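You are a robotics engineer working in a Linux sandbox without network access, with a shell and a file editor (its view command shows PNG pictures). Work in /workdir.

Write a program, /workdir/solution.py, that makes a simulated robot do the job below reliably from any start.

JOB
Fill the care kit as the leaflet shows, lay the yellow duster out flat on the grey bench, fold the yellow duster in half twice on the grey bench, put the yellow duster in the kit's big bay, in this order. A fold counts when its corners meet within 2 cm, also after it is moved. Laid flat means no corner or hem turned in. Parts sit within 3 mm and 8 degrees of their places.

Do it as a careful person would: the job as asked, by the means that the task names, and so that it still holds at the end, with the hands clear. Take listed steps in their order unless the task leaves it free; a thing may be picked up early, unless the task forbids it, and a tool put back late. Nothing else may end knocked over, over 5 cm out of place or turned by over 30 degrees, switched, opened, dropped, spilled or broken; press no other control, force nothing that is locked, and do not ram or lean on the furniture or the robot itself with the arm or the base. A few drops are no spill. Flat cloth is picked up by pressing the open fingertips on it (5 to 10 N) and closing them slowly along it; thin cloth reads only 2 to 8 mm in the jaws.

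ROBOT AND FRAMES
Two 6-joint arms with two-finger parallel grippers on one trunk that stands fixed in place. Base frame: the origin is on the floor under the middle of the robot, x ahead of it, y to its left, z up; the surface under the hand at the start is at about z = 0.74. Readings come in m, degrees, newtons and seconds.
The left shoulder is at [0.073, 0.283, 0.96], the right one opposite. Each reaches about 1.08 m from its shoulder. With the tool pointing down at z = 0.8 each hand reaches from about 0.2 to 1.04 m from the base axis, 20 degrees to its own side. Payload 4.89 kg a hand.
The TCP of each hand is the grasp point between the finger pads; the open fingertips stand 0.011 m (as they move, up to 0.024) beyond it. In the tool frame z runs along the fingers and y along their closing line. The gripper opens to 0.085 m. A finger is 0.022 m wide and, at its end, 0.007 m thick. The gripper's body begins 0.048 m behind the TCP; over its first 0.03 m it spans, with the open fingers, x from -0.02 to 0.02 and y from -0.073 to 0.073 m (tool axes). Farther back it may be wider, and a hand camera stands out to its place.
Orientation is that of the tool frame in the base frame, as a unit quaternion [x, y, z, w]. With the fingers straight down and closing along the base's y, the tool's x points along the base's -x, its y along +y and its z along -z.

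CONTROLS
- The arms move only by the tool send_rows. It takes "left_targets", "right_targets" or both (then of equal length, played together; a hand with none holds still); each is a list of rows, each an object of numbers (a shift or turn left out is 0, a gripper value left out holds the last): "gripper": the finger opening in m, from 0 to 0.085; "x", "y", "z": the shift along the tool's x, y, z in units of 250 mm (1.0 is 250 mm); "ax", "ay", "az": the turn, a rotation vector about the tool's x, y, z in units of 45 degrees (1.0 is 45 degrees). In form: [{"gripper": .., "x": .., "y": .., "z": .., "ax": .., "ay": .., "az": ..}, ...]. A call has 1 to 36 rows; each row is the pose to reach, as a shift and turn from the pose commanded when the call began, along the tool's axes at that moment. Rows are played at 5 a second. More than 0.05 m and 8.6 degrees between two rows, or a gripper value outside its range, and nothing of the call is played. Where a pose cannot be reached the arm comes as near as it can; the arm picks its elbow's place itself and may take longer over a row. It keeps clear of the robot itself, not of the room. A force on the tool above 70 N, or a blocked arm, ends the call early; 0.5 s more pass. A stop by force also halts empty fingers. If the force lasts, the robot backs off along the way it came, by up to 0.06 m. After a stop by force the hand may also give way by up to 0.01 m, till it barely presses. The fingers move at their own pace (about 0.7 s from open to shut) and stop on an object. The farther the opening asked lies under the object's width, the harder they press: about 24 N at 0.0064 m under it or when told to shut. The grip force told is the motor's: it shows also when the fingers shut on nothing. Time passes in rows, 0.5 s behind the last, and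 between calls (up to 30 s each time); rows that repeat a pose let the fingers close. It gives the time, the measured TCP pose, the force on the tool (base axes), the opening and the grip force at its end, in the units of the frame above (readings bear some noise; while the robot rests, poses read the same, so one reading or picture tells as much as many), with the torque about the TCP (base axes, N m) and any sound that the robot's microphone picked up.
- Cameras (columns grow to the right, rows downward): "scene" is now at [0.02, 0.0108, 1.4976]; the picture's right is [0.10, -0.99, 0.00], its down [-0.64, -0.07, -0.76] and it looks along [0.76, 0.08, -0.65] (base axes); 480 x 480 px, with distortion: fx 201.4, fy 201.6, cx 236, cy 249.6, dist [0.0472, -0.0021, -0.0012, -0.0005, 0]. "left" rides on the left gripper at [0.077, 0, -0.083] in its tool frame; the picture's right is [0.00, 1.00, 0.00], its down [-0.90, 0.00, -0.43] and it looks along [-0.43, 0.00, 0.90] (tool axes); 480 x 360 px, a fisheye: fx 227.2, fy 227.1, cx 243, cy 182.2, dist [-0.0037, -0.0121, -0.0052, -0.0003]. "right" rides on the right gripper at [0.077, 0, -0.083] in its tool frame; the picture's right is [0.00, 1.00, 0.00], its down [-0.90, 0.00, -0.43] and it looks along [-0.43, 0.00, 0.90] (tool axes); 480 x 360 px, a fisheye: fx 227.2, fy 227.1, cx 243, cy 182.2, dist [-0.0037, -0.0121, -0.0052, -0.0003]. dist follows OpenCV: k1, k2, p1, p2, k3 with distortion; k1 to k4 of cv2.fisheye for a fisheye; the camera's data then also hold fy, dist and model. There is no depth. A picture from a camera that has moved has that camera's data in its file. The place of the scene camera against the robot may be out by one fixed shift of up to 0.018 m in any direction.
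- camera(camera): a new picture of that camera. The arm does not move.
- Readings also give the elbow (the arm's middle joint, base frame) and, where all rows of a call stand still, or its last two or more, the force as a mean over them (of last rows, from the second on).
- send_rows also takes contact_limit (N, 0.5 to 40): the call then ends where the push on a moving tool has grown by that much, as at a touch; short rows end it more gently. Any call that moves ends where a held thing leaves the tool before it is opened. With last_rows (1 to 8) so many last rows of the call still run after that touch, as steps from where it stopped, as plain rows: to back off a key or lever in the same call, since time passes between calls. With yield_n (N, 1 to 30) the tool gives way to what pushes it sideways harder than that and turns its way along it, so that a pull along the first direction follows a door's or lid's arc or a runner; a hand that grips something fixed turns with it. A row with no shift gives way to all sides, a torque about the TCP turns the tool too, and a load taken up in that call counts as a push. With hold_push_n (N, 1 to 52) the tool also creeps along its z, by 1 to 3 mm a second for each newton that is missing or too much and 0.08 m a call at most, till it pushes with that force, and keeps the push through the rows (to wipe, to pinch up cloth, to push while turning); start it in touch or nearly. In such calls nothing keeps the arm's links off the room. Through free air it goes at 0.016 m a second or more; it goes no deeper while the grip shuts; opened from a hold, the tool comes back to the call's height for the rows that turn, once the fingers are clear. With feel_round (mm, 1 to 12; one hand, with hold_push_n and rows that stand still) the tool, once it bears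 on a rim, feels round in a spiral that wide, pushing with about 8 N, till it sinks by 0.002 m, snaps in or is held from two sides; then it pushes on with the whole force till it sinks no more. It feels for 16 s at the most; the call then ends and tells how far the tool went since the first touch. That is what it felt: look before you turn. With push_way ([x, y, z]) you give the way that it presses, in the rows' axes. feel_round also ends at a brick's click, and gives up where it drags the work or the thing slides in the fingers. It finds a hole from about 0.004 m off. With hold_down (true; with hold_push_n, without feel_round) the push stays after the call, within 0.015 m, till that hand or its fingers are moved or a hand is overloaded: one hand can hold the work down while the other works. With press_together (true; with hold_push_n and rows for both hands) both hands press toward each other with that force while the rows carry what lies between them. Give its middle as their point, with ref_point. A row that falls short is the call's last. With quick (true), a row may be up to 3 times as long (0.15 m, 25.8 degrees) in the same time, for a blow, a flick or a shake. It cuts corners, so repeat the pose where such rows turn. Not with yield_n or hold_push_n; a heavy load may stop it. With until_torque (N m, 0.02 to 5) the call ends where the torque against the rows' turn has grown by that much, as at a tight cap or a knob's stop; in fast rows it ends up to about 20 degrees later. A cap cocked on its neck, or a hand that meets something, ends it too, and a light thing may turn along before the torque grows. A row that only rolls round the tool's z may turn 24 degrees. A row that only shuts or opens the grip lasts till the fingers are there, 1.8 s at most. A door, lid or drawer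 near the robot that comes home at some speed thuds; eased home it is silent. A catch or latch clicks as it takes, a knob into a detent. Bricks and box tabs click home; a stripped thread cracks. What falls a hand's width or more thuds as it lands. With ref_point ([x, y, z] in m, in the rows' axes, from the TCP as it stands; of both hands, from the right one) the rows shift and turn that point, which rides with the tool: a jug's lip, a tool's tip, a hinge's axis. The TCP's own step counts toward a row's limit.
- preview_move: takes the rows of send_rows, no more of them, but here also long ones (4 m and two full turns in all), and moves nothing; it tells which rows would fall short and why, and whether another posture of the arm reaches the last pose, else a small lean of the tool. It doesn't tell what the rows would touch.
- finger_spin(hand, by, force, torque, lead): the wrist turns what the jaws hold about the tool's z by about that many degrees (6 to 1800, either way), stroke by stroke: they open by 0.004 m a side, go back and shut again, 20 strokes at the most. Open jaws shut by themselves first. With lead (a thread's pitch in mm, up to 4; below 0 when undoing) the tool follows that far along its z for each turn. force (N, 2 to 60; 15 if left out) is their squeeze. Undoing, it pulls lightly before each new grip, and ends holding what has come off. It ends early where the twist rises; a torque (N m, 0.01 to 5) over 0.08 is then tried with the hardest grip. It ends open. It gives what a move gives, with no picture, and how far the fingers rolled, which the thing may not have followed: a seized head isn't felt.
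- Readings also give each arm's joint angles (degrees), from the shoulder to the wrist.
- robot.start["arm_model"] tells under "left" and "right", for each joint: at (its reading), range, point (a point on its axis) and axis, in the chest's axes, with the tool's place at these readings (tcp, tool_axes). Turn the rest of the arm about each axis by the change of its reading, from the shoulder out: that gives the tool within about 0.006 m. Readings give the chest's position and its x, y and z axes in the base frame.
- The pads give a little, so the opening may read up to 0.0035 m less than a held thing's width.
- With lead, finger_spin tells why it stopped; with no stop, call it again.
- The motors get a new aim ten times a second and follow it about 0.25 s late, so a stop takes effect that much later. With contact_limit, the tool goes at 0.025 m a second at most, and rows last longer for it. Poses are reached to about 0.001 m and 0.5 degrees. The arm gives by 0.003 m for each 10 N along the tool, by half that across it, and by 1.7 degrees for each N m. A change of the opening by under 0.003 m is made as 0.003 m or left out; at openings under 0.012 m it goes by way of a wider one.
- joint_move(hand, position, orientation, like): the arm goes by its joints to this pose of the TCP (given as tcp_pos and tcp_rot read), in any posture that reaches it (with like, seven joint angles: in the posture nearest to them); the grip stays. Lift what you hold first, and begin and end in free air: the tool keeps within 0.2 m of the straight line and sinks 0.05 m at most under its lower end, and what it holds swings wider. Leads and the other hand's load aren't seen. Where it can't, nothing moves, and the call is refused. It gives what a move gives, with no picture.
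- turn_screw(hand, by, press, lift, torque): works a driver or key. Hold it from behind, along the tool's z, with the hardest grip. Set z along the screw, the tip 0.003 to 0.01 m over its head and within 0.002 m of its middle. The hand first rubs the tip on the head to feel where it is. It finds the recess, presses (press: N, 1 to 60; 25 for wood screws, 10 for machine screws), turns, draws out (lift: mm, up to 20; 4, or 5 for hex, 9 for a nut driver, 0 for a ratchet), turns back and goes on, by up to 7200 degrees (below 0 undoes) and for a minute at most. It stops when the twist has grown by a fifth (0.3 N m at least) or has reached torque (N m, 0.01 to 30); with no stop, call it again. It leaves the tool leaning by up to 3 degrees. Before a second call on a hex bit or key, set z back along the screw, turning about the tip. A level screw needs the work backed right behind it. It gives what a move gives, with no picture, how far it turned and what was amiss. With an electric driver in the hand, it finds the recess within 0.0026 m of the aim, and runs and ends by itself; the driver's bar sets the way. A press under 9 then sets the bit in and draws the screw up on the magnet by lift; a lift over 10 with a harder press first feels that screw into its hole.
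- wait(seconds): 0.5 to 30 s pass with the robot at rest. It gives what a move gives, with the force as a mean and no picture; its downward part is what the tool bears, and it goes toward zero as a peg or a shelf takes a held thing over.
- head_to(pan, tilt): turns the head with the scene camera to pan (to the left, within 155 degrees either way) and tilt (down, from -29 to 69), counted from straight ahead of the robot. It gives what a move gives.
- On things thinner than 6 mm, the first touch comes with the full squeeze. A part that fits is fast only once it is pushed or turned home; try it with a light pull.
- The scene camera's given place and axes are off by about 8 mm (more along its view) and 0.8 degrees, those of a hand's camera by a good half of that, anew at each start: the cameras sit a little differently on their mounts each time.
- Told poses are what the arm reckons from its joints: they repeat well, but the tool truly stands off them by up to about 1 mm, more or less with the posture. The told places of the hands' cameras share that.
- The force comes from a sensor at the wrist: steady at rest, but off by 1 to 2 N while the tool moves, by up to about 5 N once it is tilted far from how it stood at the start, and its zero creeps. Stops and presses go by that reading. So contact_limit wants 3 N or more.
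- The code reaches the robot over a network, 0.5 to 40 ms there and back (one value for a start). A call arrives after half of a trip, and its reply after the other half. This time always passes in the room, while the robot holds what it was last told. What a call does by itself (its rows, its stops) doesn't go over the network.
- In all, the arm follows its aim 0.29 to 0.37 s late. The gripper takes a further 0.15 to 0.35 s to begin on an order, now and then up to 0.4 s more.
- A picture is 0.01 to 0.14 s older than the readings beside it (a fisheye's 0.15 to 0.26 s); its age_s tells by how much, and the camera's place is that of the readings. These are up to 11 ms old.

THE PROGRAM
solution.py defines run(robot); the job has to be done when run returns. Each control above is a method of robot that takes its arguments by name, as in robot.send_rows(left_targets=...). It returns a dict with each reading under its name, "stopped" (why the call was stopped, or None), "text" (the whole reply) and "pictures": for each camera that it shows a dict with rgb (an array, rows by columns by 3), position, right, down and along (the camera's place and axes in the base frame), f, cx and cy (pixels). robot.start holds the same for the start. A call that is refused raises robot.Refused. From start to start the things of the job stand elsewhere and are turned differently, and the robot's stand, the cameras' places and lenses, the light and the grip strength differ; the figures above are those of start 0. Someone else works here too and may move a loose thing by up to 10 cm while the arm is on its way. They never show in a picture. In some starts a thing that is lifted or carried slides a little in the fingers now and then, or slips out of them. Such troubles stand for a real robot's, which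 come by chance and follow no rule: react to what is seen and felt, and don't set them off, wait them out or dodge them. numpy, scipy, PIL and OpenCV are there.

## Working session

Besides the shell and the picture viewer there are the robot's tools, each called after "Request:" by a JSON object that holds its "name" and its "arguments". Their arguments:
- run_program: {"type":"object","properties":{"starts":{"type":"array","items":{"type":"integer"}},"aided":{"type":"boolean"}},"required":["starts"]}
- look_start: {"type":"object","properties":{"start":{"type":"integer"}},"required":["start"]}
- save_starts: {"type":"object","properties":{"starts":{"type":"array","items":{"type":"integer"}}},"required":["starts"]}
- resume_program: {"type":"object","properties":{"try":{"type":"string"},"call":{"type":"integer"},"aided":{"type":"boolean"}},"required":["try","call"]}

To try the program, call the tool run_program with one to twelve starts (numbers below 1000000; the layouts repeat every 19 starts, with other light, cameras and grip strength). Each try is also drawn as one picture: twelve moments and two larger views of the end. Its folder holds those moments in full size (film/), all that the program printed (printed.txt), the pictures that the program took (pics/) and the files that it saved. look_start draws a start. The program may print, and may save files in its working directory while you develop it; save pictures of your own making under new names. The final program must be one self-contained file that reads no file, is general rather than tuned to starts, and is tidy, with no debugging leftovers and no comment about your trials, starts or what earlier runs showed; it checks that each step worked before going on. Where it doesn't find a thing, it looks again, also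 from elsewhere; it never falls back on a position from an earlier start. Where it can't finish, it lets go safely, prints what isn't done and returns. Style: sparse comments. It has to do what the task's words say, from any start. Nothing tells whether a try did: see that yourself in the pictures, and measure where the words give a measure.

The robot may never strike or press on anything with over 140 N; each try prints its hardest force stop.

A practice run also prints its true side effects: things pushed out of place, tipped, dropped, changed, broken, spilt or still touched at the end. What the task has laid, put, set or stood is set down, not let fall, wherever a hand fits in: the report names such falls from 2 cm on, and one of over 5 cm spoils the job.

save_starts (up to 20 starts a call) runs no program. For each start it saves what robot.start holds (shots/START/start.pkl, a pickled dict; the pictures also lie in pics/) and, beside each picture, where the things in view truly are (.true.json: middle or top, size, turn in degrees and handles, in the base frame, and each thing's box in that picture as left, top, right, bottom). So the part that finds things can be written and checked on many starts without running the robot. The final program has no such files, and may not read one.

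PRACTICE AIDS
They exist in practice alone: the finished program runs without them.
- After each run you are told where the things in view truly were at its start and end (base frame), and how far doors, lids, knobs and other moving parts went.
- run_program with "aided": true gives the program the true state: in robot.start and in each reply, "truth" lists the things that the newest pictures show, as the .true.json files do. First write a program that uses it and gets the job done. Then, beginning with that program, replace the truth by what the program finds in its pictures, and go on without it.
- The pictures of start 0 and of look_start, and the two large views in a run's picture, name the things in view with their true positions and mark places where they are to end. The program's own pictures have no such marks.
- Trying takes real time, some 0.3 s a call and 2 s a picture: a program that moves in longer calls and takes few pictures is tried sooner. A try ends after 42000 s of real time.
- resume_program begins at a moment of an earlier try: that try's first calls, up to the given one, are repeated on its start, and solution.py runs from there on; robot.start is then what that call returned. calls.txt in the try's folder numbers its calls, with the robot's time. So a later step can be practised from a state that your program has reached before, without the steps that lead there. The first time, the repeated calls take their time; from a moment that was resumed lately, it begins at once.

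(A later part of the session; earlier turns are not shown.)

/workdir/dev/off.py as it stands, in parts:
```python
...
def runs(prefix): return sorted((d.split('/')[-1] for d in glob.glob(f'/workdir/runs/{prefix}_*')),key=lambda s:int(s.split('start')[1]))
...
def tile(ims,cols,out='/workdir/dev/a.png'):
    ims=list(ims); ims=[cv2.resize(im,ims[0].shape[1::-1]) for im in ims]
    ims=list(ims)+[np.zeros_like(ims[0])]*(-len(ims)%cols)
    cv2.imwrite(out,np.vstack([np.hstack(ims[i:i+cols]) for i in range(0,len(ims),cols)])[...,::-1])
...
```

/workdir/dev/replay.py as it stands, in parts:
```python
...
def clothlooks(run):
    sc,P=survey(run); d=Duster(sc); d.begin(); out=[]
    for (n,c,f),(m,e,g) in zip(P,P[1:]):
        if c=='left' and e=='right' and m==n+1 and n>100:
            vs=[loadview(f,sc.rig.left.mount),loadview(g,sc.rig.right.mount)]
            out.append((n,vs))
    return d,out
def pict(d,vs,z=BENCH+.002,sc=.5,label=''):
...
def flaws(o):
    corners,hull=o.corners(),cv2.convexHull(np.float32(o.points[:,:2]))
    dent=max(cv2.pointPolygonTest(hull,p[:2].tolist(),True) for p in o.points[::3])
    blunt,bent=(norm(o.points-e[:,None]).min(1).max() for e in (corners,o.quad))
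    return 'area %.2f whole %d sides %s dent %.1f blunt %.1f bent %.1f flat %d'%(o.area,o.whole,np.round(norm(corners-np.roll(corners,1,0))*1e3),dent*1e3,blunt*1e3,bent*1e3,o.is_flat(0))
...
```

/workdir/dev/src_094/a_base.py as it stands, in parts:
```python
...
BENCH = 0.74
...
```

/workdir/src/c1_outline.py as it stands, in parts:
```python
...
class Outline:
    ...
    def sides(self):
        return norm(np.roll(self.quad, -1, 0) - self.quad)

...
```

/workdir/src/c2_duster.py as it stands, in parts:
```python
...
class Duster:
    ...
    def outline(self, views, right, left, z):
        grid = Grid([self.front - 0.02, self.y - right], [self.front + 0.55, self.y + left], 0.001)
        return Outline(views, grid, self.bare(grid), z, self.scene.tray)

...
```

View /workdir/runs/095_start1044/film.png

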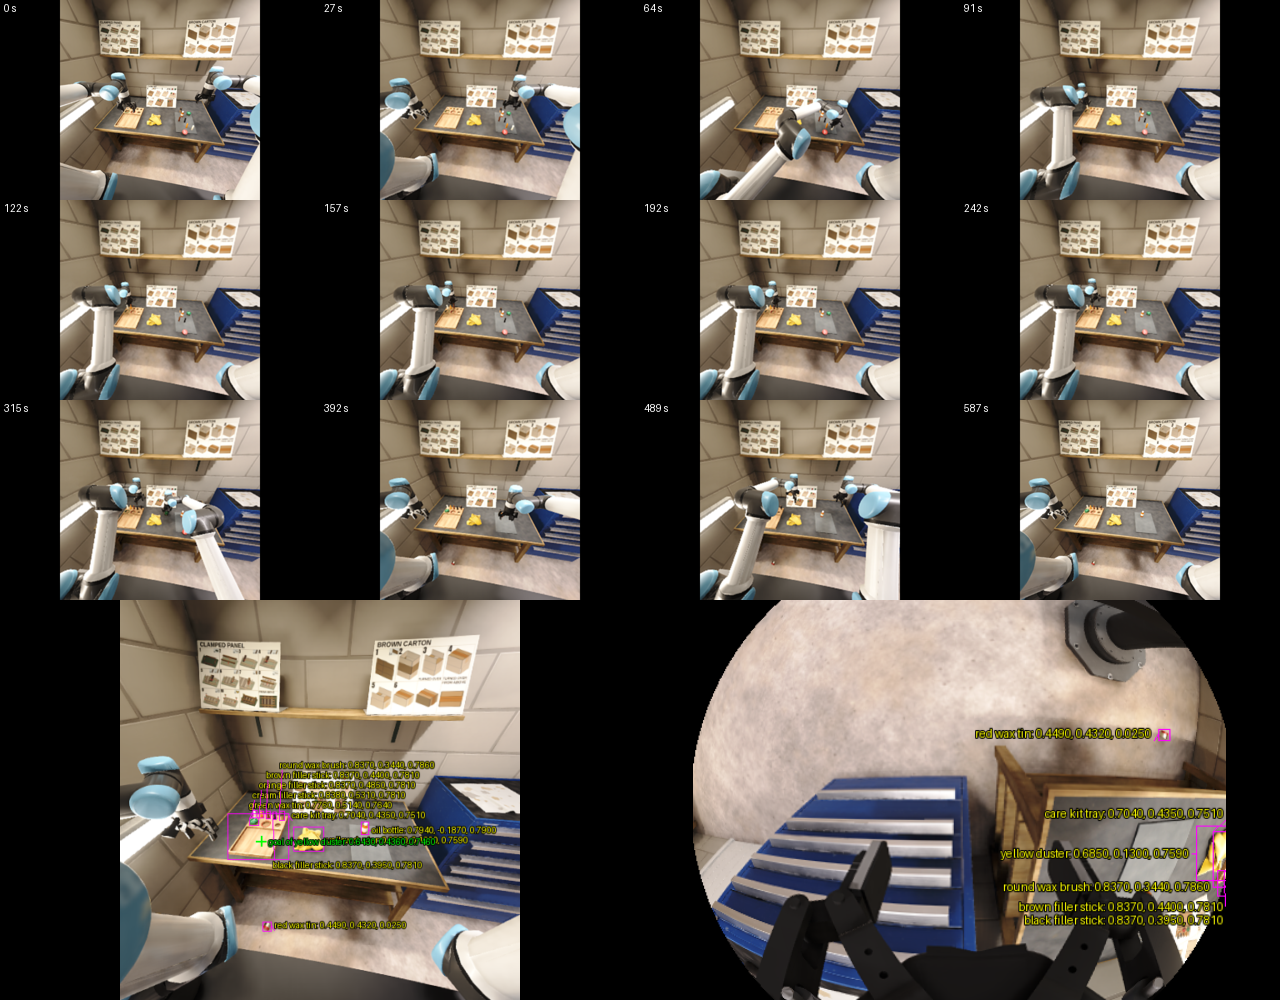

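```bash
cd /workdir; cp solution.py dev/solution_095.py; cp -r src dev/src_095; sed -n 150,200p runs/095_start1044/calls.txt | tr '\n' ';'; ls runs/095_start1044/pics | grep png | tr '\n' ' '
```

```text
150 300.8 s camera;151 303.1 s send_rows;152 303.9 s send_rows;153 308.9 s send_rows;154 312.5 s send_rows;155 313.6 s send_rows;156 314.6 s wait;157 315.5 s send_rows;158 316.9 s send_rows;159 319.0 s send_rows;160 320.5 s send_rows;161 325.6 s send_rows;162 328.9 s send_rows;163 328.9 s camera;164 330.8 s send_rows;165 332.9 s send_rows;166 332.9 s camera;167 335.4 s send_rows;168 336.3 s send_rows;169 342.9 s send_rows;170 342.9 s camera;171 344.0 s send_rows;172 346.3 s send_rows;173 348.6 s send_rows;174 351.2 s send_rows;175 352.3 s send_rows;176 353.3 s wait;177 354.2 s send_rows;178 355.7 s send_rows;179 357.8 s send_rows;180 357.8 s camera;181 363.2 s send_rows;182 363.2 s camera;183 365.1 s send_rows;184 367.2 s send_rows;185 367.2 s camera;186 368.6 s send_rows;187 368.6 s camera;188 371.1 s send_rows;189 371.9 s send_rows;190 373.5 s send_rows;191 374.5 s wait;192 375.7 s send_rows;193 376.7 s wait;194 377.6 s send_rows;195 379.5 s send_rows;196 382.0 s send_rows;197 382.9 s send_rows;198 387.6 s send_rows;199 391.9 s send_rows;200 391.9 s camera;000_left.png 000_right.png 000_scene.png 002_left.png 003_right.png 006_left.png 008_left.png 011_left.png 013_left.png 019_right.png 021_right.png 024_right.png 026_right.png 032_left.png 035_left.png 042_left.png 058_left.png 061_left.png 064_left.png 071_left.png 087_left.png 089_left.png 093_left.png 098_left.png 109_left.png 112_left.png 115_left.png 120_left.png 131_left.png 133_right.png 137_right.png 152_left.png 155_left.png 160_left.png 174_left.png 176_right.png 180_right.png 194_left.png 198_left.png 202_left.png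 213_left.png 215_left.png 218_left.png 220_left.png 235_right.png 237_right.png 239_right.png 241_right.png 243_right.png 246_right.png 248_right.png 250_right.png 252_right.png 254_right.png 257_right.png 259_right.png 261_left.png 265_left.png 268_left.png 270_right.png 272_right.png 274_right.png 276_left.png 278_left.png 281_left.png 283_right.png 285_right.png 287_right.png 289_left.png 291_left.png 294_left.png 296_left.png 298_left.png 300_left.png 302_left.png 304_left.png 307_left.png 309_left.png 311_left.png 313_left.png 315_left.png 317_left.png 319_left.png 322_left.png 
```

```bash
cd /workdir/dev; cat > ver.py <<'E'
from replay import *
from multiprocessing import Pool
def one(run):
    try: d,L=clothlooks(run)
    except Exception as e: return run,'survey %r'%e,[]
    O=[]
    for n,vs in L:
        try: O.append((n,vs,d.outline(vs,.38,.44,BENCH+.002)))
        except Trouble: pass
    flat=[k for k,o in enumerate(O) if o[2].area>.9]
    if not flat or flat[-1]+2>len(O): return run,'no flat look',[]
    k=flat[-1]; s=' '.join('%.2f'%o[2].area for o in O)+' | '+flaws(O[k][2])+' | strip %s'%np.round(O[k+1][2].sides()*1e3)
    return run,s,[pict(d,O[j][1],sc=.52,label='%s %d'%(run[-4:],O[j][0])) for j in (k,k+1)]
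if __name__=='__main__':
    cv2.setNumThreads(1); ims=[]
    for run,s,im in Pool(4).map(one,runs(sys.argv[1])): print(run[-4:],s); ims+=im
    tile(ims,6)
E
time python3 ver.py 095
```

```text
1036 0.18 0.24 0.42 1.02 0.50 0.25 0.26 0.26 0.26 | area 1.02 whole 1 sides [315. 318. 317. 312.] dent 2.2 blunt 3.3 bent 3.4 flat 1 | strip [154. 317. 157. 318.]
1037 0.17 0.72 0.84 1.01 0.51 0.26 0.26 0.27 0.26 | area 1.01 whole 1 sides [316. 314. 314. 315.] dent 3.9 blunt 4.6 bent 4.8 flat 1 | strip [158. 321. 159. 317.]
1038 0.18 0.24 0.37 0.40 0.96 0.89 1.02 0.52 0.28 0.26 0.26 0.26 | area 1.02 whole 1 sides [315. 317. 315. 318.] dent 2.7 blunt 4.2 bent 4.9 flat 1 | strip [159. 321. 159. 321.]
1039 0.17 0.48 0.53 0.93 0.93 1.01 0.93 0.88 1.03 0.53 0.28 0.27 0.27 0.27 | area 1.03 whole 1 sides [319. 313. 317. 317.] dent 4.1 blunt 4.3 bent 7.8 flat 1 | strip [161. 319. 162. 326.]
1040 0.19 0.49 0.40 0.75 0.84 1.03 0.53 0.27 0.27 0.27 0.27 | area 1.03 whole 1 sides [313. 315. 318. 320.] dent 3.1 blunt 3.3 bent 6.1 flat 1 | strip [162. 321. 162. 321.]
1041 0.17 0.24 0.70 0.85 1.01 0.52 0.26 0.26 0.26 0.26 | area 1.01 whole 1 sides [317. 311. 314. 315.] dent 2.6 blunt 3.2 bent 4.6 flat 1 | strip [162. 317. 157. 319.]
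1042 0.18 0.25 0.35 0.35 0.32 0.38 0.78 1.01 0.51 0.27 0.26 0.26 0.26 | area 1.01 whole 1 sides [314. 312. 315. 314.] dent 4.4 blunt 4.7 bent 8.3 flat 1 | strip [156. 321. 159. 317.]
1043 0.19 0.47 0.80 1.02 0.52 0.27 0.26 0.26 0.26 | area 1.02 whole 1 sides [317. 310. 319. 317.] dent 4.7 blunt 4.2 bent 6.4 flat 1 | strip [159. 322. 156. 321.]
1044 no flat look
1045 0.16 0.37 0.45 0.76 1.01 1.02 0.51 0.26 0.27 0.27 0.27 | area 1.02 whole 1 sides [313. 308. 319. 316.] dent 4.2 blunt 6.4 bent 10.9 flat 1 | strip [151. 318. 161. 324.]
1046 0.22 0.58 0.66 1.02 0.52 0.26 0.26 0.26 0.26 | area 1.02 whole 1 sides [318. 310. 316. 318.] dent 3.3 blunt 4.6 bent 8.5 flat 1 | strip [162. 319. 157. 323.]
1047 0.19 0.54 0.67 1.01 1.02 1.03 0.53 0.27 0.26 0.26 0.26 | area 1.03 whole 1 sides [320. 317. 317. 320.] dent 4.0 blunt 4.3 bent 4.5 flat 1 | strip [162. 318. 160. 324.]
real	1m46.693s
user	3m21.601s
sys	0m6.237s
```

View /workdir/dev/a.png

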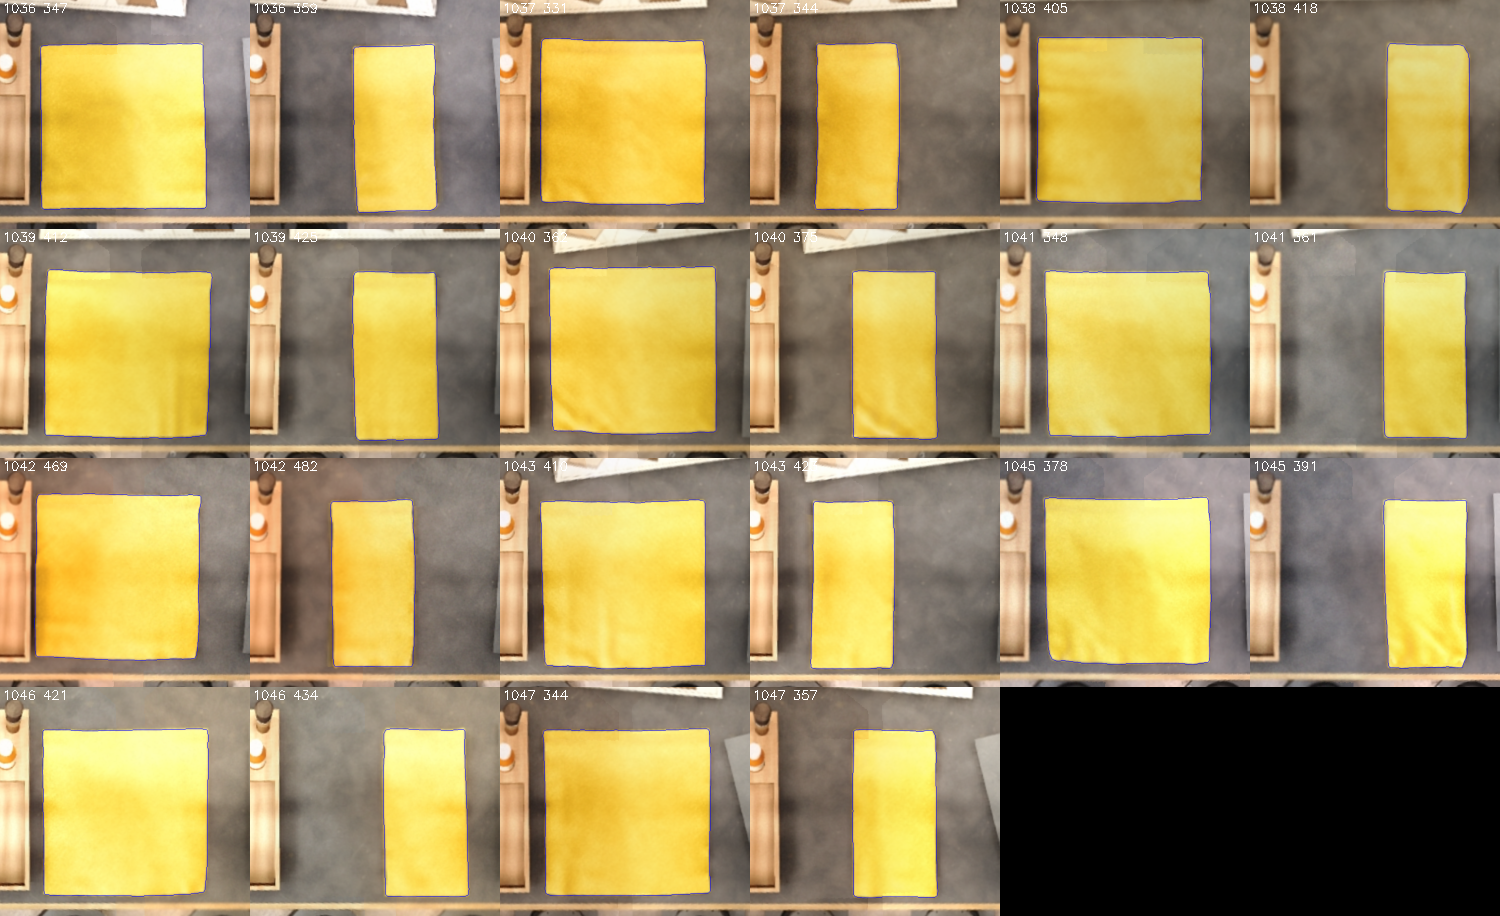

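Request:
{"name": "run_program", "arguments": {"starts": [1048,1049,1050,1051,1052,1053,1054,1055,1056,1057,1058,1059]}}

```text
start 1048: the program ran to its end; ended at 780 s after 353 calls; force stops 0; side effects: none; picture: runs/096_start1048/film.png
truly, at the start (base frame, m): green wax tin middle [0.834, -0.33, 0.766], turned -40.0 degrees; red wax tin middle [0.572, -0.193, 0.766], turned -76.0 degrees; oil bottle middle [0.775, -0.183, 0.79], turned -177.0 degrees; cream filler stick middle [0.596, -0.336, 0.783], turned -87.0 degrees; orange filler stick middle [0.613, -0.281, 0.783], turned -87.0 degrees; brown filler stick middle [0.695, -0.207, 0.783], turned -87.0 degrees; black filler stick middle [0.688, -0.269, 0.783], turned -87.0 degrees; round wax brush middle [0.564, -0.253, 0.788], turned -86.0 degrees; yellow duster middle [0.713, 0.032, 0.763], its own corners [[0.772, 0.046, 0.741], [0.784, -0.042, 0.744], [0.682, 0.081, 0.781], [0.681, 0.134, 0.744]], 19% lying open; grey bench top [0.845, 0.06, 0.74], turned -90.0 degrees; kit's big bay top [0.644, 0.385, 0.746], turned -90.0 degrees; polish parts board middle [0.698, -0.268, 0.744], turned -87.0 degrees; care kit tray middle [0.705, 0.385, 0.751], turned -90.0 degrees
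truly, at the end (base frame, m): green wax tin middle [0.779, 0.463, 0.764], turned 6.0 degrees; red wax tin middle [0.779, 0.386, 0.764], turned -76.0 degrees; oil bottle middle [0.778, 0.308, 0.788], turned -177.0 degrees; cream filler stick middle [0.841, 0.481, 0.781], turned -87.0 degrees; orange filler stick middle [0.84, 0.436, 0.781], turned 4.0 degrees; brown filler stick middle [0.839, 0.391, 0.781], turned -72.0 degrees; black filler stick middle [0.839, 0.346, 0.781], turned -27.0 degrees; round wax brush middle [0.839, 0.295, 0.786], turned -131.0 degrees; yellow duster middle [0.652, 0.387, 0.75], its own corners [[0.571, 0.314, 0.748], [0.572, 0.321, 0.751], [0.579, 0.317, 0.754], [0.572, 0.313, 0.747]], 27% lying open; grey bench top [0.845, 0.06, 0.74], turned -90.0 degrees; kit's big bay top [0.646, 0.386, 0.746], turned -90.0 degrees; care kit tray middle [0.707, 0.386, 0.751], turned -90.0 degrees
green tin: the right hand fell short

start 1049: the program ran to its end; ended at 986 s after 468 calls; force stops 0; side effects: none; picture: runs/096_start1049/film.png
truly, at the start (base frame, m): green wax tin middle [0.778, -0.298, 0.763], turned 162.0 degrees; red wax tin middle [0.474, -0.229, 0.766], turned -152.0 degrees; oil bottle middle [0.666, -0.261, 0.79], turned -160.0 degrees; cream filler stick middle [0.49, -0.381, 0.783], turned -99.0 degrees; orange filler stick middle [0.518, -0.33, 0.783], turned -99.0 degrees; brown filler stick middle [0.613, -0.275, 0.783], turned -99.0 degrees; black filler stick middle [0.593, -0.334, 0.783], turned -99.0 degrees; round wax brush middle [0.669, -0.38, 0.788], turned -90.0 degrees; yellow duster middle [0.611, 0.032, 0.762], its own corners [[0.67, 0.067, 0.741], [0.701, -0.019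, 0.741], [0.617, 0.049, 0.799], [0.584, 0.129, 0.741]], 21% lying open; grey bench top [0.745, 0.01, 0.74], turned -90.0 degrees; kit's big bay top [0.544, 0.335, 0.746], turned -90.0 degrees; polish parts board middle [0.603, -0.336, 0.744], turned -99.0 degrees; care kit tray middle [0.605, 0.335, 0.751], turned -90.0 degrees; care kit leaflet middle [0.929, 0.115, 0.873], turned -100.0 degrees
truly, at the end (base frame, m): green wax tin middle [0.675, 0.412, 0.764], turned -169.0 degrees; red wax tin middle [0.674, 0.334, 0.764], turned 157.0 degrees; oil bottle middle [0.673, 0.256, 0.788], turned -157.0 degrees; cream filler stick middle [0.736, 0.43, 0.781], turned -85.0 degrees; orange filler stick middle [0.735, 0.385, 0.781], turned -25.0 degrees; brown filler stick middle [0.735, 0.34, 0.781], turned -70.0 degrees; black filler stick middle [0.734, 0.295, 0.781], turned -35.0 degrees; round wax brush middle [0.733, 0.243, 0.786], turned -105.0 degrees; yellow duster middle [0.547, 0.333, 0.75], its own corners [[0.466, 0.27, 0.75], [0.467, 0.263, 0.751], [0.478, 0.258, 0.747], [0.478, 0.258, 0.749]], 26% lying open; grey bench top [0.745, 0.01, 0.74], turned -90.0 degrees; kit's big bay top [0.54, 0.336, 0.746], turned -91.0 degrees; care kit tray middle [0.601, 0.335, 0.751], turned -91.0 degrees
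green tin: stopped in row 16 (right hand): the held thing left the tool; the commanded pose is now the measured one
green tin: it does not show where it was
red tin: stopped in row 6 (left hand): the held thing left the tool; the commanded pose is now the measured one

start 1050: the program ran to its end; ended at 1244 s after 517 calls; force stops 0; side effects: none; picture: runs/096_start1050/film.png
truly, at the start (base frame, m): green wax tin middle [0.552, -0.305, 0.766], turned -106.0 degrees; red wax tin middle [0.419, -0.189, 0.766], turned 151.0 degrees; oil bottle middle [0.587, -0.181, 0.79], turned 21.0 degrees; cream filler stick middle [0.447, -0.321, 0.783], turned -81.0 degrees; orange filler stick middle [0.459, -0.265, 0.783], turned -81.0 degrees; brown filler stick middle [0.532, -0.182, 0.783], turned -81.0 degrees; black filler stick middle [0.532, -0.245, 0.783], turned -81.0 degrees; round wax brush middle [0.71, -0.241, 0.78], turned -5.0 degrees; yellow duster middle [0.524, 0.035, 0.764], its own corners [[0.577, 0.054, 0.741], [0.593, -0.028, 0.741], [0.506, 0.066, 0.807], [0.545, 0.136, 0.741]], 20% lying open; grey bench top [0.695, 0.06, 0.74], turned -90.0 degrees; kit's big bay top [0.494, 0.385, 0.746], turned -90.0 degrees; care kit tray middle [0.555, 0.385, 0.751], turned -90.0 degrees; polish parts board middle [0.541, -0.244, 0.744], turned -81.0 degrees; care kit leaflet middle [0.842, 0.028, 0.873], turned -84.0 degrees
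truly, at the end (base frame, m): green wax tin middle [0.63, 0.464, 0.764], turned -90.0 degrees; red wax tin middle [0.628, 0.386, 0.764], turned 152.0 degrees; oil bottle middle [0.627, 0.308, 0.788], turned 21.0 degrees; cream filler stick middle [0.69, 0.481, 0.781], turned -112.0 degrees; orange filler stick middle [0.69, 0.435, 0.781], turned -7.0 degrees; brown filler stick middle [0.689, 0.39, 0.781], turned -22.0 degrees; black filler stick middle [0.688, 0.345, 0.781], turned -95.0 degrees; round wax brush middle [0.688, 0.294, 0.786], turned 40.0 degrees; yellow duster middle [0.496, 0.388, 0.75], its own corners [[0.418, 0.311, 0.747], [0.422, 0.308, 0.751], [0.423, 0.318, 0.753], [0.427, 0.316, 0.753]], 26% lying open; grey bench top [0.695, 0.06, 0.74], turned -90.0 degrees; kit's big bay top [0.495, 0.388, 0.746], turned -91.0 degrees; care kit tray middle [0.556, 0.387, 0.751], turned -91.0 degrees
duster: the fingers did not get hold of it
duster: the right hand fell short
duster: the left hand fell short
duster: its corners do not meet

start 1051: the program ran to its end; ended at 1008 s after 469 calls; force stops 0; side effects: none; picture: runs/096_start1051/film.png
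truly, at the start (base frame, m): green wax tin middle [0.892, -0.367, 0.763], turned -48.0 degrees; red wax tin middle [0.668, -0.29, 0.766], turned -83.0 degrees; oil bottle middle [0.802, -0.335, 0.79], turned -70.0 degrees; cream filler stick middle [0.617, -0.42, 0.783], turned -97.0 degrees; orange filler stick middle [0.643, -0.369, 0.783], turned -97.0 degrees; brown filler stick middle [0.736, -0.309, 0.783], turned -97.0 degrees; black filler stick middle [0.719, -0.37, 0.783], turned -97.0 degrees; round wax brush middle [0.81, -0.434, 0.788], turned -83.0 degrees; yellow duster middle [0.729, -0.073, 0.761], its own corners [[0.77, -0.007, 0.741], [0.832, -0.083, 0.743], [0.684, -0.052, 0.79], [0.663, 0.025, 0.741]], 21% lying open; grey bench top [0.895, -0.04, 0.74], turned -90.0 degrees; kit's big bay top [0.694, 0.285, 0.746], turned -90.0 degrees; polish parts board middle [0.728, -0.371, 0.744], turned -97.0 degrees; care kit tray middle [0.755, 0.285, 0.751], turned -90.0 degrees
truly, at the end (base frame, m): green wax tin middle [0.829, 0.361, 0.764], turned -16.0 degrees; red wax tin middle [0.828, 0.282, 0.764], turned -63.0 degrees; oil bottle middle [0.827, 0.205, 0.788], turned -40.0 degrees; cream filler stick middle [0.889, 0.379, 0.781], turned -50.0 degrees; orange filler stick middle [0.889, 0.333, 0.781], turned -22.0 degrees; brown filler stick middle [0.889, 0.289, 0.781], turned -18.0 degrees; black filler stick middle [0.888, 0.244, 0.781], turned 13.0 degrees; round wax brush middle [0.888, 0.192, 0.786], turned 29.0 degrees; yellow duster middle [0.702, 0.287, 0.75], its own corners [[0.638, 0.364, 0.747], [0.623, 0.362, 0.755], [0.623, 0.361, 0.747], [0.636, 0.364, 0.749]], 27% lying open; grey bench top [0.895, -0.04, 0.74],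 turned -90.0 degrees; kit's big bay top [0.695, 0.284, 0.746], turned -90.0 degrees
brush: stopped in row 6 (right hand): the held thing left the tool; the commanded pose is now the measured one
red tin: stopped in row 22 (left hand): the held thing left the tool; the commanded pose is now the measured one

start 1052: the program ran to its end; ended at 1020 s after 452 calls; force stops 0; side effects: none; picture: runs/096_start1052/film.png
truly, at the start (base frame, m): green wax tin middle [0.569, -0.404, 0.766], turned 20.0 degrees; red wax tin middle [0.388, -0.284, 0.766], turned -99.0 degrees; oil bottle middle [0.499, -0.431, 0.79], turned 47.0 degrees; cream filler stick middle [0.414, -0.422, 0.783], turned -88.0 degrees; orange filler stick middle [0.432, -0.368, 0.783], turned -88.0 degrees; brown filler stick middle [0.515, -0.295, 0.783], turned -88.0 degrees; black filler stick middle [0.507, -0.357, 0.783], turned -88.0 degrees; round wax brush middle [0.703, -0.298, 0.78], turned 75.0 degrees; yellow duster middle [0.47, -0.079, 0.758], its own corners [[0.526, -0.046, 0.741], [0.581, -0.102, 0.741], [0.399, -0.061, 0.741], [0.449, 0.02, 0.741]], 23% lying open; grey bench top [0.695, -0.04, 0.74], turned -90.0 degrees; kit's big bay top [0.494, 0.285, 0.746], turned -90.0 degrees; polish parts board middle [0.517, -0.357, 0.744], turned -88.0 degrees; care kit leaflet middle [0.85, 0.002, 0.873], turned -88.0 degrees; care kit tray middle [0.555, 0.285, 0.751], turned -90.0 degrees
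truly, at the end (base frame, m): green wax tin middle [0.634, 0.366, 0.764], turned 140.0 degrees; red wax tin middle [0.632, 0.289, 0.764], turned -69.0 degrees; oil bottle middle [0.63, 0.211, 0.788], turned 62.0 degrees; cream filler stick middle [0.696, 0.383, 0.781], turned 33.0 degrees; orange filler stick middle [0.695, 0.338, 0.781], turned -15.0 degrees; brown filler stick middle [0.694, 0.294, 0.781], turned 142.0 degrees; black filler stick middle [0.692, 0.248, 0.781], turned -89.0 degrees; round wax brush middle [0.691, 0.196, 0.786], turned 43.0 degrees; yellow duster middle [0.502, 0.295, 0.75], its own corners [[0.428, 0.371, 0.749], [0.429, 0.364, 0.75], [0.429, 0.366, 0.752], [0.426, 0.372, 0.747]], 26% lying open; grey bench top [0.695, -0.04, 0.74], turned -90.0 degrees; kit's big bay top [0.499, 0.293, 0.746], turned -92.0 degrees; care kit tray middle [0.56, 0.291, 0.751], turned -92.0 degrees; polish parts board middle [0.517, -0.357, 0.744], turned -88.0 degrees
brown stick: stopped in row 20 (left hand): the held thing left the tool; the commanded pose is now the measured one
black stick: it does not show where it was

start 1053: the program ran to its end; ended at 787 s after 349 calls; force stops 0; side effects: none; picture: runs/096_start1053/film.png
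truly, at the start (base frame, m): green wax tin middle [0.798, -0.359, 0.766], turned 40.0 degrees; red wax tin middle [0.527, -0.306, 0.766], turned -83.0 degrees; oil bottle middle [0.595, -0.258, 0.79], turned -162.0 degrees; cream filler stick middle [0.571, -0.386, 0.783], turned -88.0 degrees; orange filler stick middle [0.589, -0.331, 0.783], turned -88.0 degrees; brown filler stick middle [0.671, -0.257, 0.783], turned -88.0 degrees; black filler stick middle [0.663, -0.32, 0.783], turned -88.0 degrees; round wax brush middle [0.492, -0.362, 0.78], turned 65.0 degrees; yellow duster middle [0.574, 0.037, 0.761], its own corners [[0.627, 0.062, 0.741], [0.672, -0.006, 0.741], [0.542, 0.08, 0.784], [0.516, 0.113, 0.741]], 20% lying open; grey bench top [0.795, 0.01, 0.74], turned -90.0 degrees; kit's big bay top [0.594, 0.335, 0.746], turned -90.0 degrees; polish parts board middle [0.673, -0.319, 0.744], turned -88.0 degrees; care kit tray middle [0.655, 0.335, 0.751], turned -90.0 degrees
truly, at the end (base frame, m): green wax tin middle [0.727, 0.414, 0.764], turned 70.0 degrees; red wax tin middle [0.727, 0.336, 0.764], turned -83.0 degrees; oil bottle middle [0.727, 0.257, 0.788], turned -162.0 degrees; cream filler stick middle [0.788, 0.431, 0.781], turned 17.0 degrees; orange filler stick middle [0.787, 0.386, 0.781], turned 47.0 degrees; brown filler stick middle [0.787, 0.341, 0.781], turned -13.0 degrees; black filler stick middle [0.787, 0.296, 0.781], turned -13.0 degrees; round wax brush middle [0.788, 0.244, 0.786], turned 21.0 degrees; yellow duster middle [0.6, 0.332, 0.75], its own corners [[0.527, 0.258, 0.747], [0.526, 0.255, 0.755], [0.525, 0.254, 0.753], [0.528, 0.26, 0.75]], 27% lying open; grey bench top [0.795, 0.01, 0.74], turned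 -90.0 degrees; kit's big bay top [0.594, 0.335, 0.746], turned -90.0 degrees; care kit tray middle [0.655, 0.335, 0.751], turned -90.0 degrees

start 1054: the program ran to its end; ended at 1190 s after 535 calls; force stops 0; side effects: none; picture: runs/096_start1054/film.png
truly, at the start (base frame, m): green wax tin middle [0.76, -0.415, 0.766], turned 0.0 degrees; red wax tin middle [0.51, -0.291, 0.766], turned -68.0 degrees; oil bottle middle [0.752, -0.339, 0.79], turned -177.0 degrees; cream filler stick middle [0.533, -0.435, 0.783], turned -85.0 degrees; orange filler stick middle [0.548, -0.379, 0.783], turned -85.0 degrees; brown filler stick middle [0.626, -0.302, 0.783], turned -85.0 degrees; black filler stick middle [0.622, -0.365, 0.783], turned -85.0 degrees; round wax brush middle [0.681, -0.296, 0.788], turned -171.0 degrees; yellow duster middle [0.623, -0.025, 0.763], its own corners [[0.66, 0.036, 0.741], [0.718, -0.036, 0.742], [0.592, -0.006, 0.794], [0.532, 0.024, 0.742]], 18% lying open; grey bench top [0.795, -0.04, 0.74], turned -90.0 degrees; kit's big bay top [0.594, 0.285, 0.746], turned -90.0 degrees; care kit tray middle [0.655, 0.285, 0.751], turned -90.0 degrees; polish parts board middle [0.632, -0.364, 0.744], turned -85.0 degrees
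truly, at the end (base frame, m): green wax tin middle [0.729, 0.363, 0.764], turned -29.0 degrees; red wax tin middle [0.728, 0.286, 0.764], turned -68.0 degrees; oil bottle middle [0.727, 0.208, 0.788], turned -149.0 degrees; cream filler stick middle [0.791, 0.381, 0.781], turned 61.0 degrees; orange filler stick middle [0.79, 0.335, 0.781], turned -25.0 degrees; brown filler stick middle [0.789, 0.29, 0.781], turned 154.0 degrees; black filler stick middle [0.789, 0.245, 0.781], turned -79.0 degrees; round wax brush middle [0.788, 0.194, 0.786], turned -128.0 degrees; yellow duster middle [0.6, 0.29, 0.751], its own corners [[0.53, 0.362, 0.748], [0.527, 0.368, 0.756], [0.518, 0.368, 0.752], [0.529, 0.364, 0.751]], 26% lying open; grey bench top [0.795, -0.04, 0.74], turned -90.0 degrees; kit's big bay top [0.595, 0.287, 0.746], turned -91.0 degrees; care kit tray middle [0.656, 0.287, 0.751], turned -91.0 degrees
cream stick: stopped in row 8 (left hand): the held thing left the tool; the commanded pose is now the measured one
cream stick: it does not show where it was
brown stick: stopped in row 29 (left hand): the held thing left the tool; the commanded pose is now the measured one
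black stick: stopped in row 28 (left hand): the held thing left the tool; the commanded pose is now the measured one
duster: the fingers did not get hold of it

start 1055: the program ran to its end; ended at 1037 s after 466 calls; force stops 0; side effects: none; picture: runs/096_start1055/film.png
truly, at the start (base frame, m): green wax tin middle [0.633, -0.327, 0.766], turned 154.0 degrees; red wax tin middle [0.395, -0.347, 0.763], turned 18.0 degrees; oil bottle middle [0.602, -0.246, 0.79], turned -179.0 degrees; cream filler stick middle [0.457, -0.381, 0.783], turned -86.0 degrees; orange filler stick middle [0.473, -0.325, 0.783], turned -86.0 degrees; brown filler stick middle [0.552, -0.249, 0.783], turned -86.0 degrees; black filler stick middle [0.547, -0.312, 0.783], turned -86.0 degrees; round wax brush middle [0.745, -0.252, 0.753], turned -85.0 degrees; yellow duster middle [0.538, -0.035, 0.762], its own corners [[0.598, 0.028, 0.741], [0.641, -0.07, 0.745], [0.504, -0.014, 0.798], [0.517, 0.04, 0.744]], 21% lying open; grey bench top [0.695, 0.01, 0.74], turned -90.0 degrees; kit's big bay top [0.494, 0.335, 0.746], turned -90.0 degrees; care kit tray middle [0.555, 0.335, 0.751], turned -90.0 degrees; polish parts board middle [0.557, -0.311, 0.744], turned -86.0 degrees; care kit leaflet middle [0.852, 0.115, 0.873], turned -94.0 degrees
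truly, at the end (base frame, m): green wax tin middle [0.627, 0.414, 0.764], turned 121.0 degrees; red wax tin middle [0.628, 0.336, 0.764], turned 122.0 degrees; oil bottle middle [0.628, 0.258, 0.788], turned -175.0 degrees; cream filler stick middle [0.689, 0.432, 0.781], turned -101.0 degrees; orange filler stick middle [0.688, 0.388, 0.781], turned -11.0 degrees; brown filler stick middle [0.688, 0.342, 0.781], turned -22.0 degrees; black filler stick middle [0.688, 0.296, 0.781], turned -142.0 degrees; round wax brush middle [0.688, 0.245, 0.786], turned -156.0 degrees; yellow duster middle [0.493, 0.331, 0.751], its own corners [[0.415, 0.258, 0.747], [0.414, 0.256, 0.749], [0.418, 0.259, 0.75], [0.419, 0.261, 0.754]], 26% lying open; grey bench top [0.695, 0.01, 0.74], turned -90.0 degrees; kit's big bay top [0.494, 0.336, 0.746], turned -90.0 degrees; care kit tray middle [0.555, 0.336, 0.751], turned -90.0 degrees
brush: it does not show where it was
green tin: it does not show where it was

start 1056: the program ran to its end; ended at 988 s after 443 calls; force stops 0; side effects: none; picture: runs/096_start1056/film.png
truly, at the start (base frame, m): green wax tin middle [0.825, -0.434, 0.763], turned 112.0 degrees; red wax tin middle [0.499, -0.298, 0.763], turned -103.0 degrees; oil bottle middle [0.699, -0.366, 0.79], turned -109.0 degrees; cream filler stick middle [0.554, -0.436, 0.783], turned -92.0 degrees; orange filler stick middle [0.576, -0.383, 0.783], turned -92.0 degrees; brown filler stick middle [0.664, -0.316, 0.783], turned -92.0 degrees; black filler stick middle [0.651, -0.378, 0.783], turned -92.0 degrees; round wax brush middle [0.759, -0.3, 0.788], turned 135.0 degrees; yellow duster middle [0.597, -0.011, 0.762], its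 own corners [[0.666, 0.018, 0.741], [0.667, -0.083, 0.741], [0.595, 0.016, 0.801], [0.629, 0.089, 0.741]], 19% lying open; grey bench top [0.795, -0.04, 0.74], turned -90.0 degrees; kit's big bay top [0.594, 0.285, 0.746], turned -90.0 degrees; polish parts board middle [0.661, -0.378, 0.744], turned -92.0 degrees; care kit tray middle [0.655, 0.285, 0.751], turned -90.0 degrees
truly, at the end (base frame, m): green wax tin middle [0.731, 0.361, 0.764], turned 127.0 degrees; red wax tin middle [0.728, 0.282, 0.764], turned -149.0 degrees; oil bottle middle [0.726, 0.205, 0.788], turned -94.0 degrees; cream filler stick middle [0.792, 0.378, 0.781], turned -48.0 degrees; orange filler stick middle [0.791, 0.332, 0.781], turned -19.0 degrees; brown filler stick middle [0.79, 0.287, 0.781], turned 9.0 degrees; black filler stick middle [0.789, 0.243, 0.781], turned -19.0 degrees; round wax brush middle [0.787, 0.19, 0.786], turned 103.0 degrees; yellow duster middle [0.601, 0.286, 0.75], its own corners [[0.527, 0.364, 0.747], [0.539, 0.364, 0.755], [0.525, 0.363, 0.752], [0.529, 0.365, 0.749]], 27% lying open; grey bench top [0.795, -0.04, 0.74], turned -90.0 degrees; kit's big bay top [0.596, 0.286, 0.746], turned -91.0 degrees; care kit tray middle [0.657, 0.285, 0.751], turned -91.0 degrees
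brown stick: stopped in row 18 (left hand): the held thing left the tool; the commanded pose is now the measured one
duster: the fingers did not get hold of it

start 1057: the program ran to its end; ended at 1266 s after 529 calls; force stops 0; side effects: none; picture: runs/096_start1057/film.png
truly, at the start (base frame, m): green wax tin middle [0.909, -0.16, 0.766], turned 33.0 degrees; red wax tin middle [0.697, -0.172, 0.766], turned 15.0 degrees; oil bottle middle [0.554, -0.174, 0.757], turned -93.0 degrees; cream filler stick middle [0.66, -0.286, 0.783], turned -92.0 degrees; orange filler stick middle [0.682, -0.233, 0.783], turned -92.0 degrees; brown filler stick middle [0.77, -0.166, 0.783], turned -92.0 degrees; black filler stick middle [0.758, -0.228, 0.783], turned -92.0 degrees; round wax brush middle [0.821, -0.232, 0.788], turned -114.0 degrees; yellow duster middle [0.669, 0.15, 0.76], its own corners [[0.712, 0.198, 0.741], [0.767, 0.139, 0.741], [0.623, 0.169, 0.782], [0.61, 0.225, 0.741]], 20% lying open; grey bench top [0.895, 0.11, 0.74], turned -90.0 degrees; kit's big bay top [0.694, 0.435, 0.746], turned -90.0 degrees; polish parts board middle [0.768, -0.228, 0.744], turned -92.0 degrees; care kit tray middle [0.755, 0.435, 0.751], turned -90.0 degrees
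truly, at the end (base frame, m): green wax tin middle [0.829, 0.514, 0.764], turned 78.0 degrees; red wax tin middle [0.829, 0.437, 0.764], turned 14.0 degrees; oil bottle middle [0.828, 0.359, 0.788], turned -78.0 degrees; cream filler stick middle [0.889, 0.533, 0.781], turned -92.0 degrees; orange filler stick middle [0.89, 0.488, 0.781], turned -62.0 degrees; brown filler stick middle [0.89, 0.442, 0.781], turned -17.0 degrees; black filler stick middle [0.889, 0.398, 0.781], turned -33.0 degrees; round wax brush middle [0.889, 0.346, 0.786], turned -54.0 degrees; yellow duster middle [0.699, 0.432, 0.75], its own corners [[0.622, 0.361, 0.747], [0.63, 0.361, 0.752], [0.626, 0.361, 0.75], [0.625, 0.359, 0.748]], 26% lying open; grey bench top [0.895, 0.11, 0.74], turned -90.0 degrees; kit's big bay top [0.695, 0.437, 0.746], turned -90.0 degrees
truly, parts that move: brown carton right bottom flap turns from 90 (shut) to 0 (open) degrees: -0 at the start, -0 to -0 on the way, -0 at the end; brown carton back bottom flap turns from 90 (shut) to 0 (open) degrees: 0 at the start, 0 to 0 on the way, 0 at the end; brown carton front bottom flap turns from 90 (shut) to 0 (open) degrees: 0 at the start, 0 to 0 on the way, 0 at the end; brown carton back wall turns from 90 (shut) to 0 (open) degrees: 178 at the start, 178 to 178 on the way, 178 at the end
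green tin: it does not show where it was
duster: the fingers did not get hold of it
duster: its edges do not meet

start 1058: the program ran to its end; ended at 909 s after 438 calls; force stops 0; side effects: none; picture: runs/096_start1058/film.png
truly, at the start (base frame, m): green wax tin middle [0.822, -0.387, 0.764], turned -54.0 degrees; red wax tin middle [0.495, -0.331, 0.762], turned -44.0 degrees; oil bottle middle [0.753, -0.297, 0.79], turned -44.0 degrees; cream filler stick middle [0.559, -0.367, 0.783], turned -92.0 degrees; orange filler stick middle [0.581, -0.314, 0.783], turned -92.0 degrees; brown filler stick middle [0.668, -0.248, 0.783], turned -92.0 degrees; black filler stick middle [0.656, -0.309, 0.783], turned -92.0 degrees; round wax brush middle [0.706, -0.23, 0.788], turned -180.0 degrees; yellow duster middle [0.633, 0.066, 0.764], its own corners [[0.704, 0.089, 0.741], [0.706, -0.004, 0.745], [0.587, 0.086, 0.793], [0.652, 0.161, 0.741]], 19% lying open; grey bench top [0.795, 0.01, 0.74], turned -90.0 degrees; kit's big bay top [0.594, 0.335, 0.746], turned -90.0 degrees; polish parts board middle [0.666, -0.31, 0.744], turned -92.0 degrees; care kit tray middle [0.655, 0.335, 0.751], turned -90.0 degrees; care kit leaflet middle [0.95, -0.017, 0.873], turned -90.0 degrees
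truly, at the end (base frame, m): green wax tin middle [0.731, 0.413, 0.764], turned -20.0 degrees; red wax tin middle [0.729, 0.337, 0.764], turned -73.0 degrees; oil bottle middle [0.727, 0.258, 0.788], turned -28.0 degrees; cream filler stick middle [0.792, 0.431, 0.781], turned -78.0 degrees; orange filler stick middle [0.791, 0.386, 0.781], turned -26.0 degrees; brown filler stick middle [0.79, 0.34, 0.781], turned -60.0 degrees; black filler stick middle [0.789, 0.296, 0.781], turned -33.0 degrees; round wax brush middle [0.788, 0.244, 0.786], turned 124.0 degrees; yellow duster middle [0.599, 0.337, 0.751], its own corners [[0.518, 0.269, 0.75], [0.525, 0.264, 0.748], [0.514, 0.276, 0.748], [0.522, 0.268, 0.749]], 27% lying open; grey bench top [0.795, 0.01, 0.74], turned -90.0 degrees; kit's big bay top [0.596, 0.338, 0.746], turned -91.0 degrees; care kit tray middle [0.657, 0.337, 0.751], turned -91.0 degrees
brush: stopped in row 24 (left hand): the held thing left the tool; the commanded pose is now the measured one
green tin: stopped in row 5 (right hand): the held thing left the tool; the commanded pose is now the measured one

start 1059: the program ran to its end; ended at 1259 s after 510 calls; force stops 0; side effects: none; picture: runs/096_start1059/film.png
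truly, at the start (base frame, m): green wax tin middle [0.723, -0.33, 0.766], turned -153.0 degrees; red wax tin middle [0.561, -0.363, 0.766], turned 90.0 degrees; oil bottle middle [0.75, -0.236, 0.79], turned -74.0 degrees; cream filler stick middle [0.515, -0.362, 0.783], turned -92.0 degrees; orange filler stick middle [0.537, -0.309, 0.783], turned -92.0 degrees; brown filler stick middle [0.624, -0.242, 0.783], turned -92.0 degrees; black filler stick middle [0.612, -0.303, 0.783], turned -92.0 degrees; round wax brush middle [0.654, -0.379, 0.788], turned 129.0 degrees; yellow duster middle [0.576, 0.027, 0.759], its own corners [[0.637, 0.057, 0.741], [0.66, -0.037, 0.741], [0.581, 0.069, 0.79], [0.558, 0.101, 0.741]], 20% lying open; grey bench top [0.795, 0.01, 0.74], turned -90.0 degrees; kit's big bay top [0.594, 0.335, 0.746], turned -90.0 degrees; care kit tray middle [0.655, 0.335, 0.751], turned -90.0 degrees; polish parts board middle [0.622, -0.304, 0.744], turned -92.0 degrees
truly, at the end (base frame, m): green wax tin middle [0.729, 0.413, 0.764], turned -122.0 degrees; red wax tin middle [0.727, 0.335, 0.764], turned 120.0 degrees; oil bottle middle [0.724, 0.257, 0.788], turned -75.0 degrees; cream filler stick middle [0.79, 0.429, 0.781], turned -91.0 degrees; orange filler stick middle [0.789, 0.384, 0.781], turned 27.0 degrees; brown filler stick middle [0.788, 0.339, 0.781], turned -63.0 degrees; black filler stick middle [0.786, 0.294, 0.781], turned -33.0 degrees; round wax brush middle [0.784, 0.242, 0.786], turned 97.0 degrees; yellow duster middle [0.595, 0.337, 0.751], its own corners [[0.512, 0.274, 0.759], [0.516, 0.267, 0.758], [0.516, 0.267, 0.751], [0.521, 0.272, 0.758]], 26% lying open; grey bench top [0.795, 0.01, 0.74], turned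 -90.0 degrees; kit's big bay top [0.593, 0.339, 0.746], turned -92.0 degrees; care kit tray middle [0.654, 0.337, 0.751], turned -92.0 degrees
```

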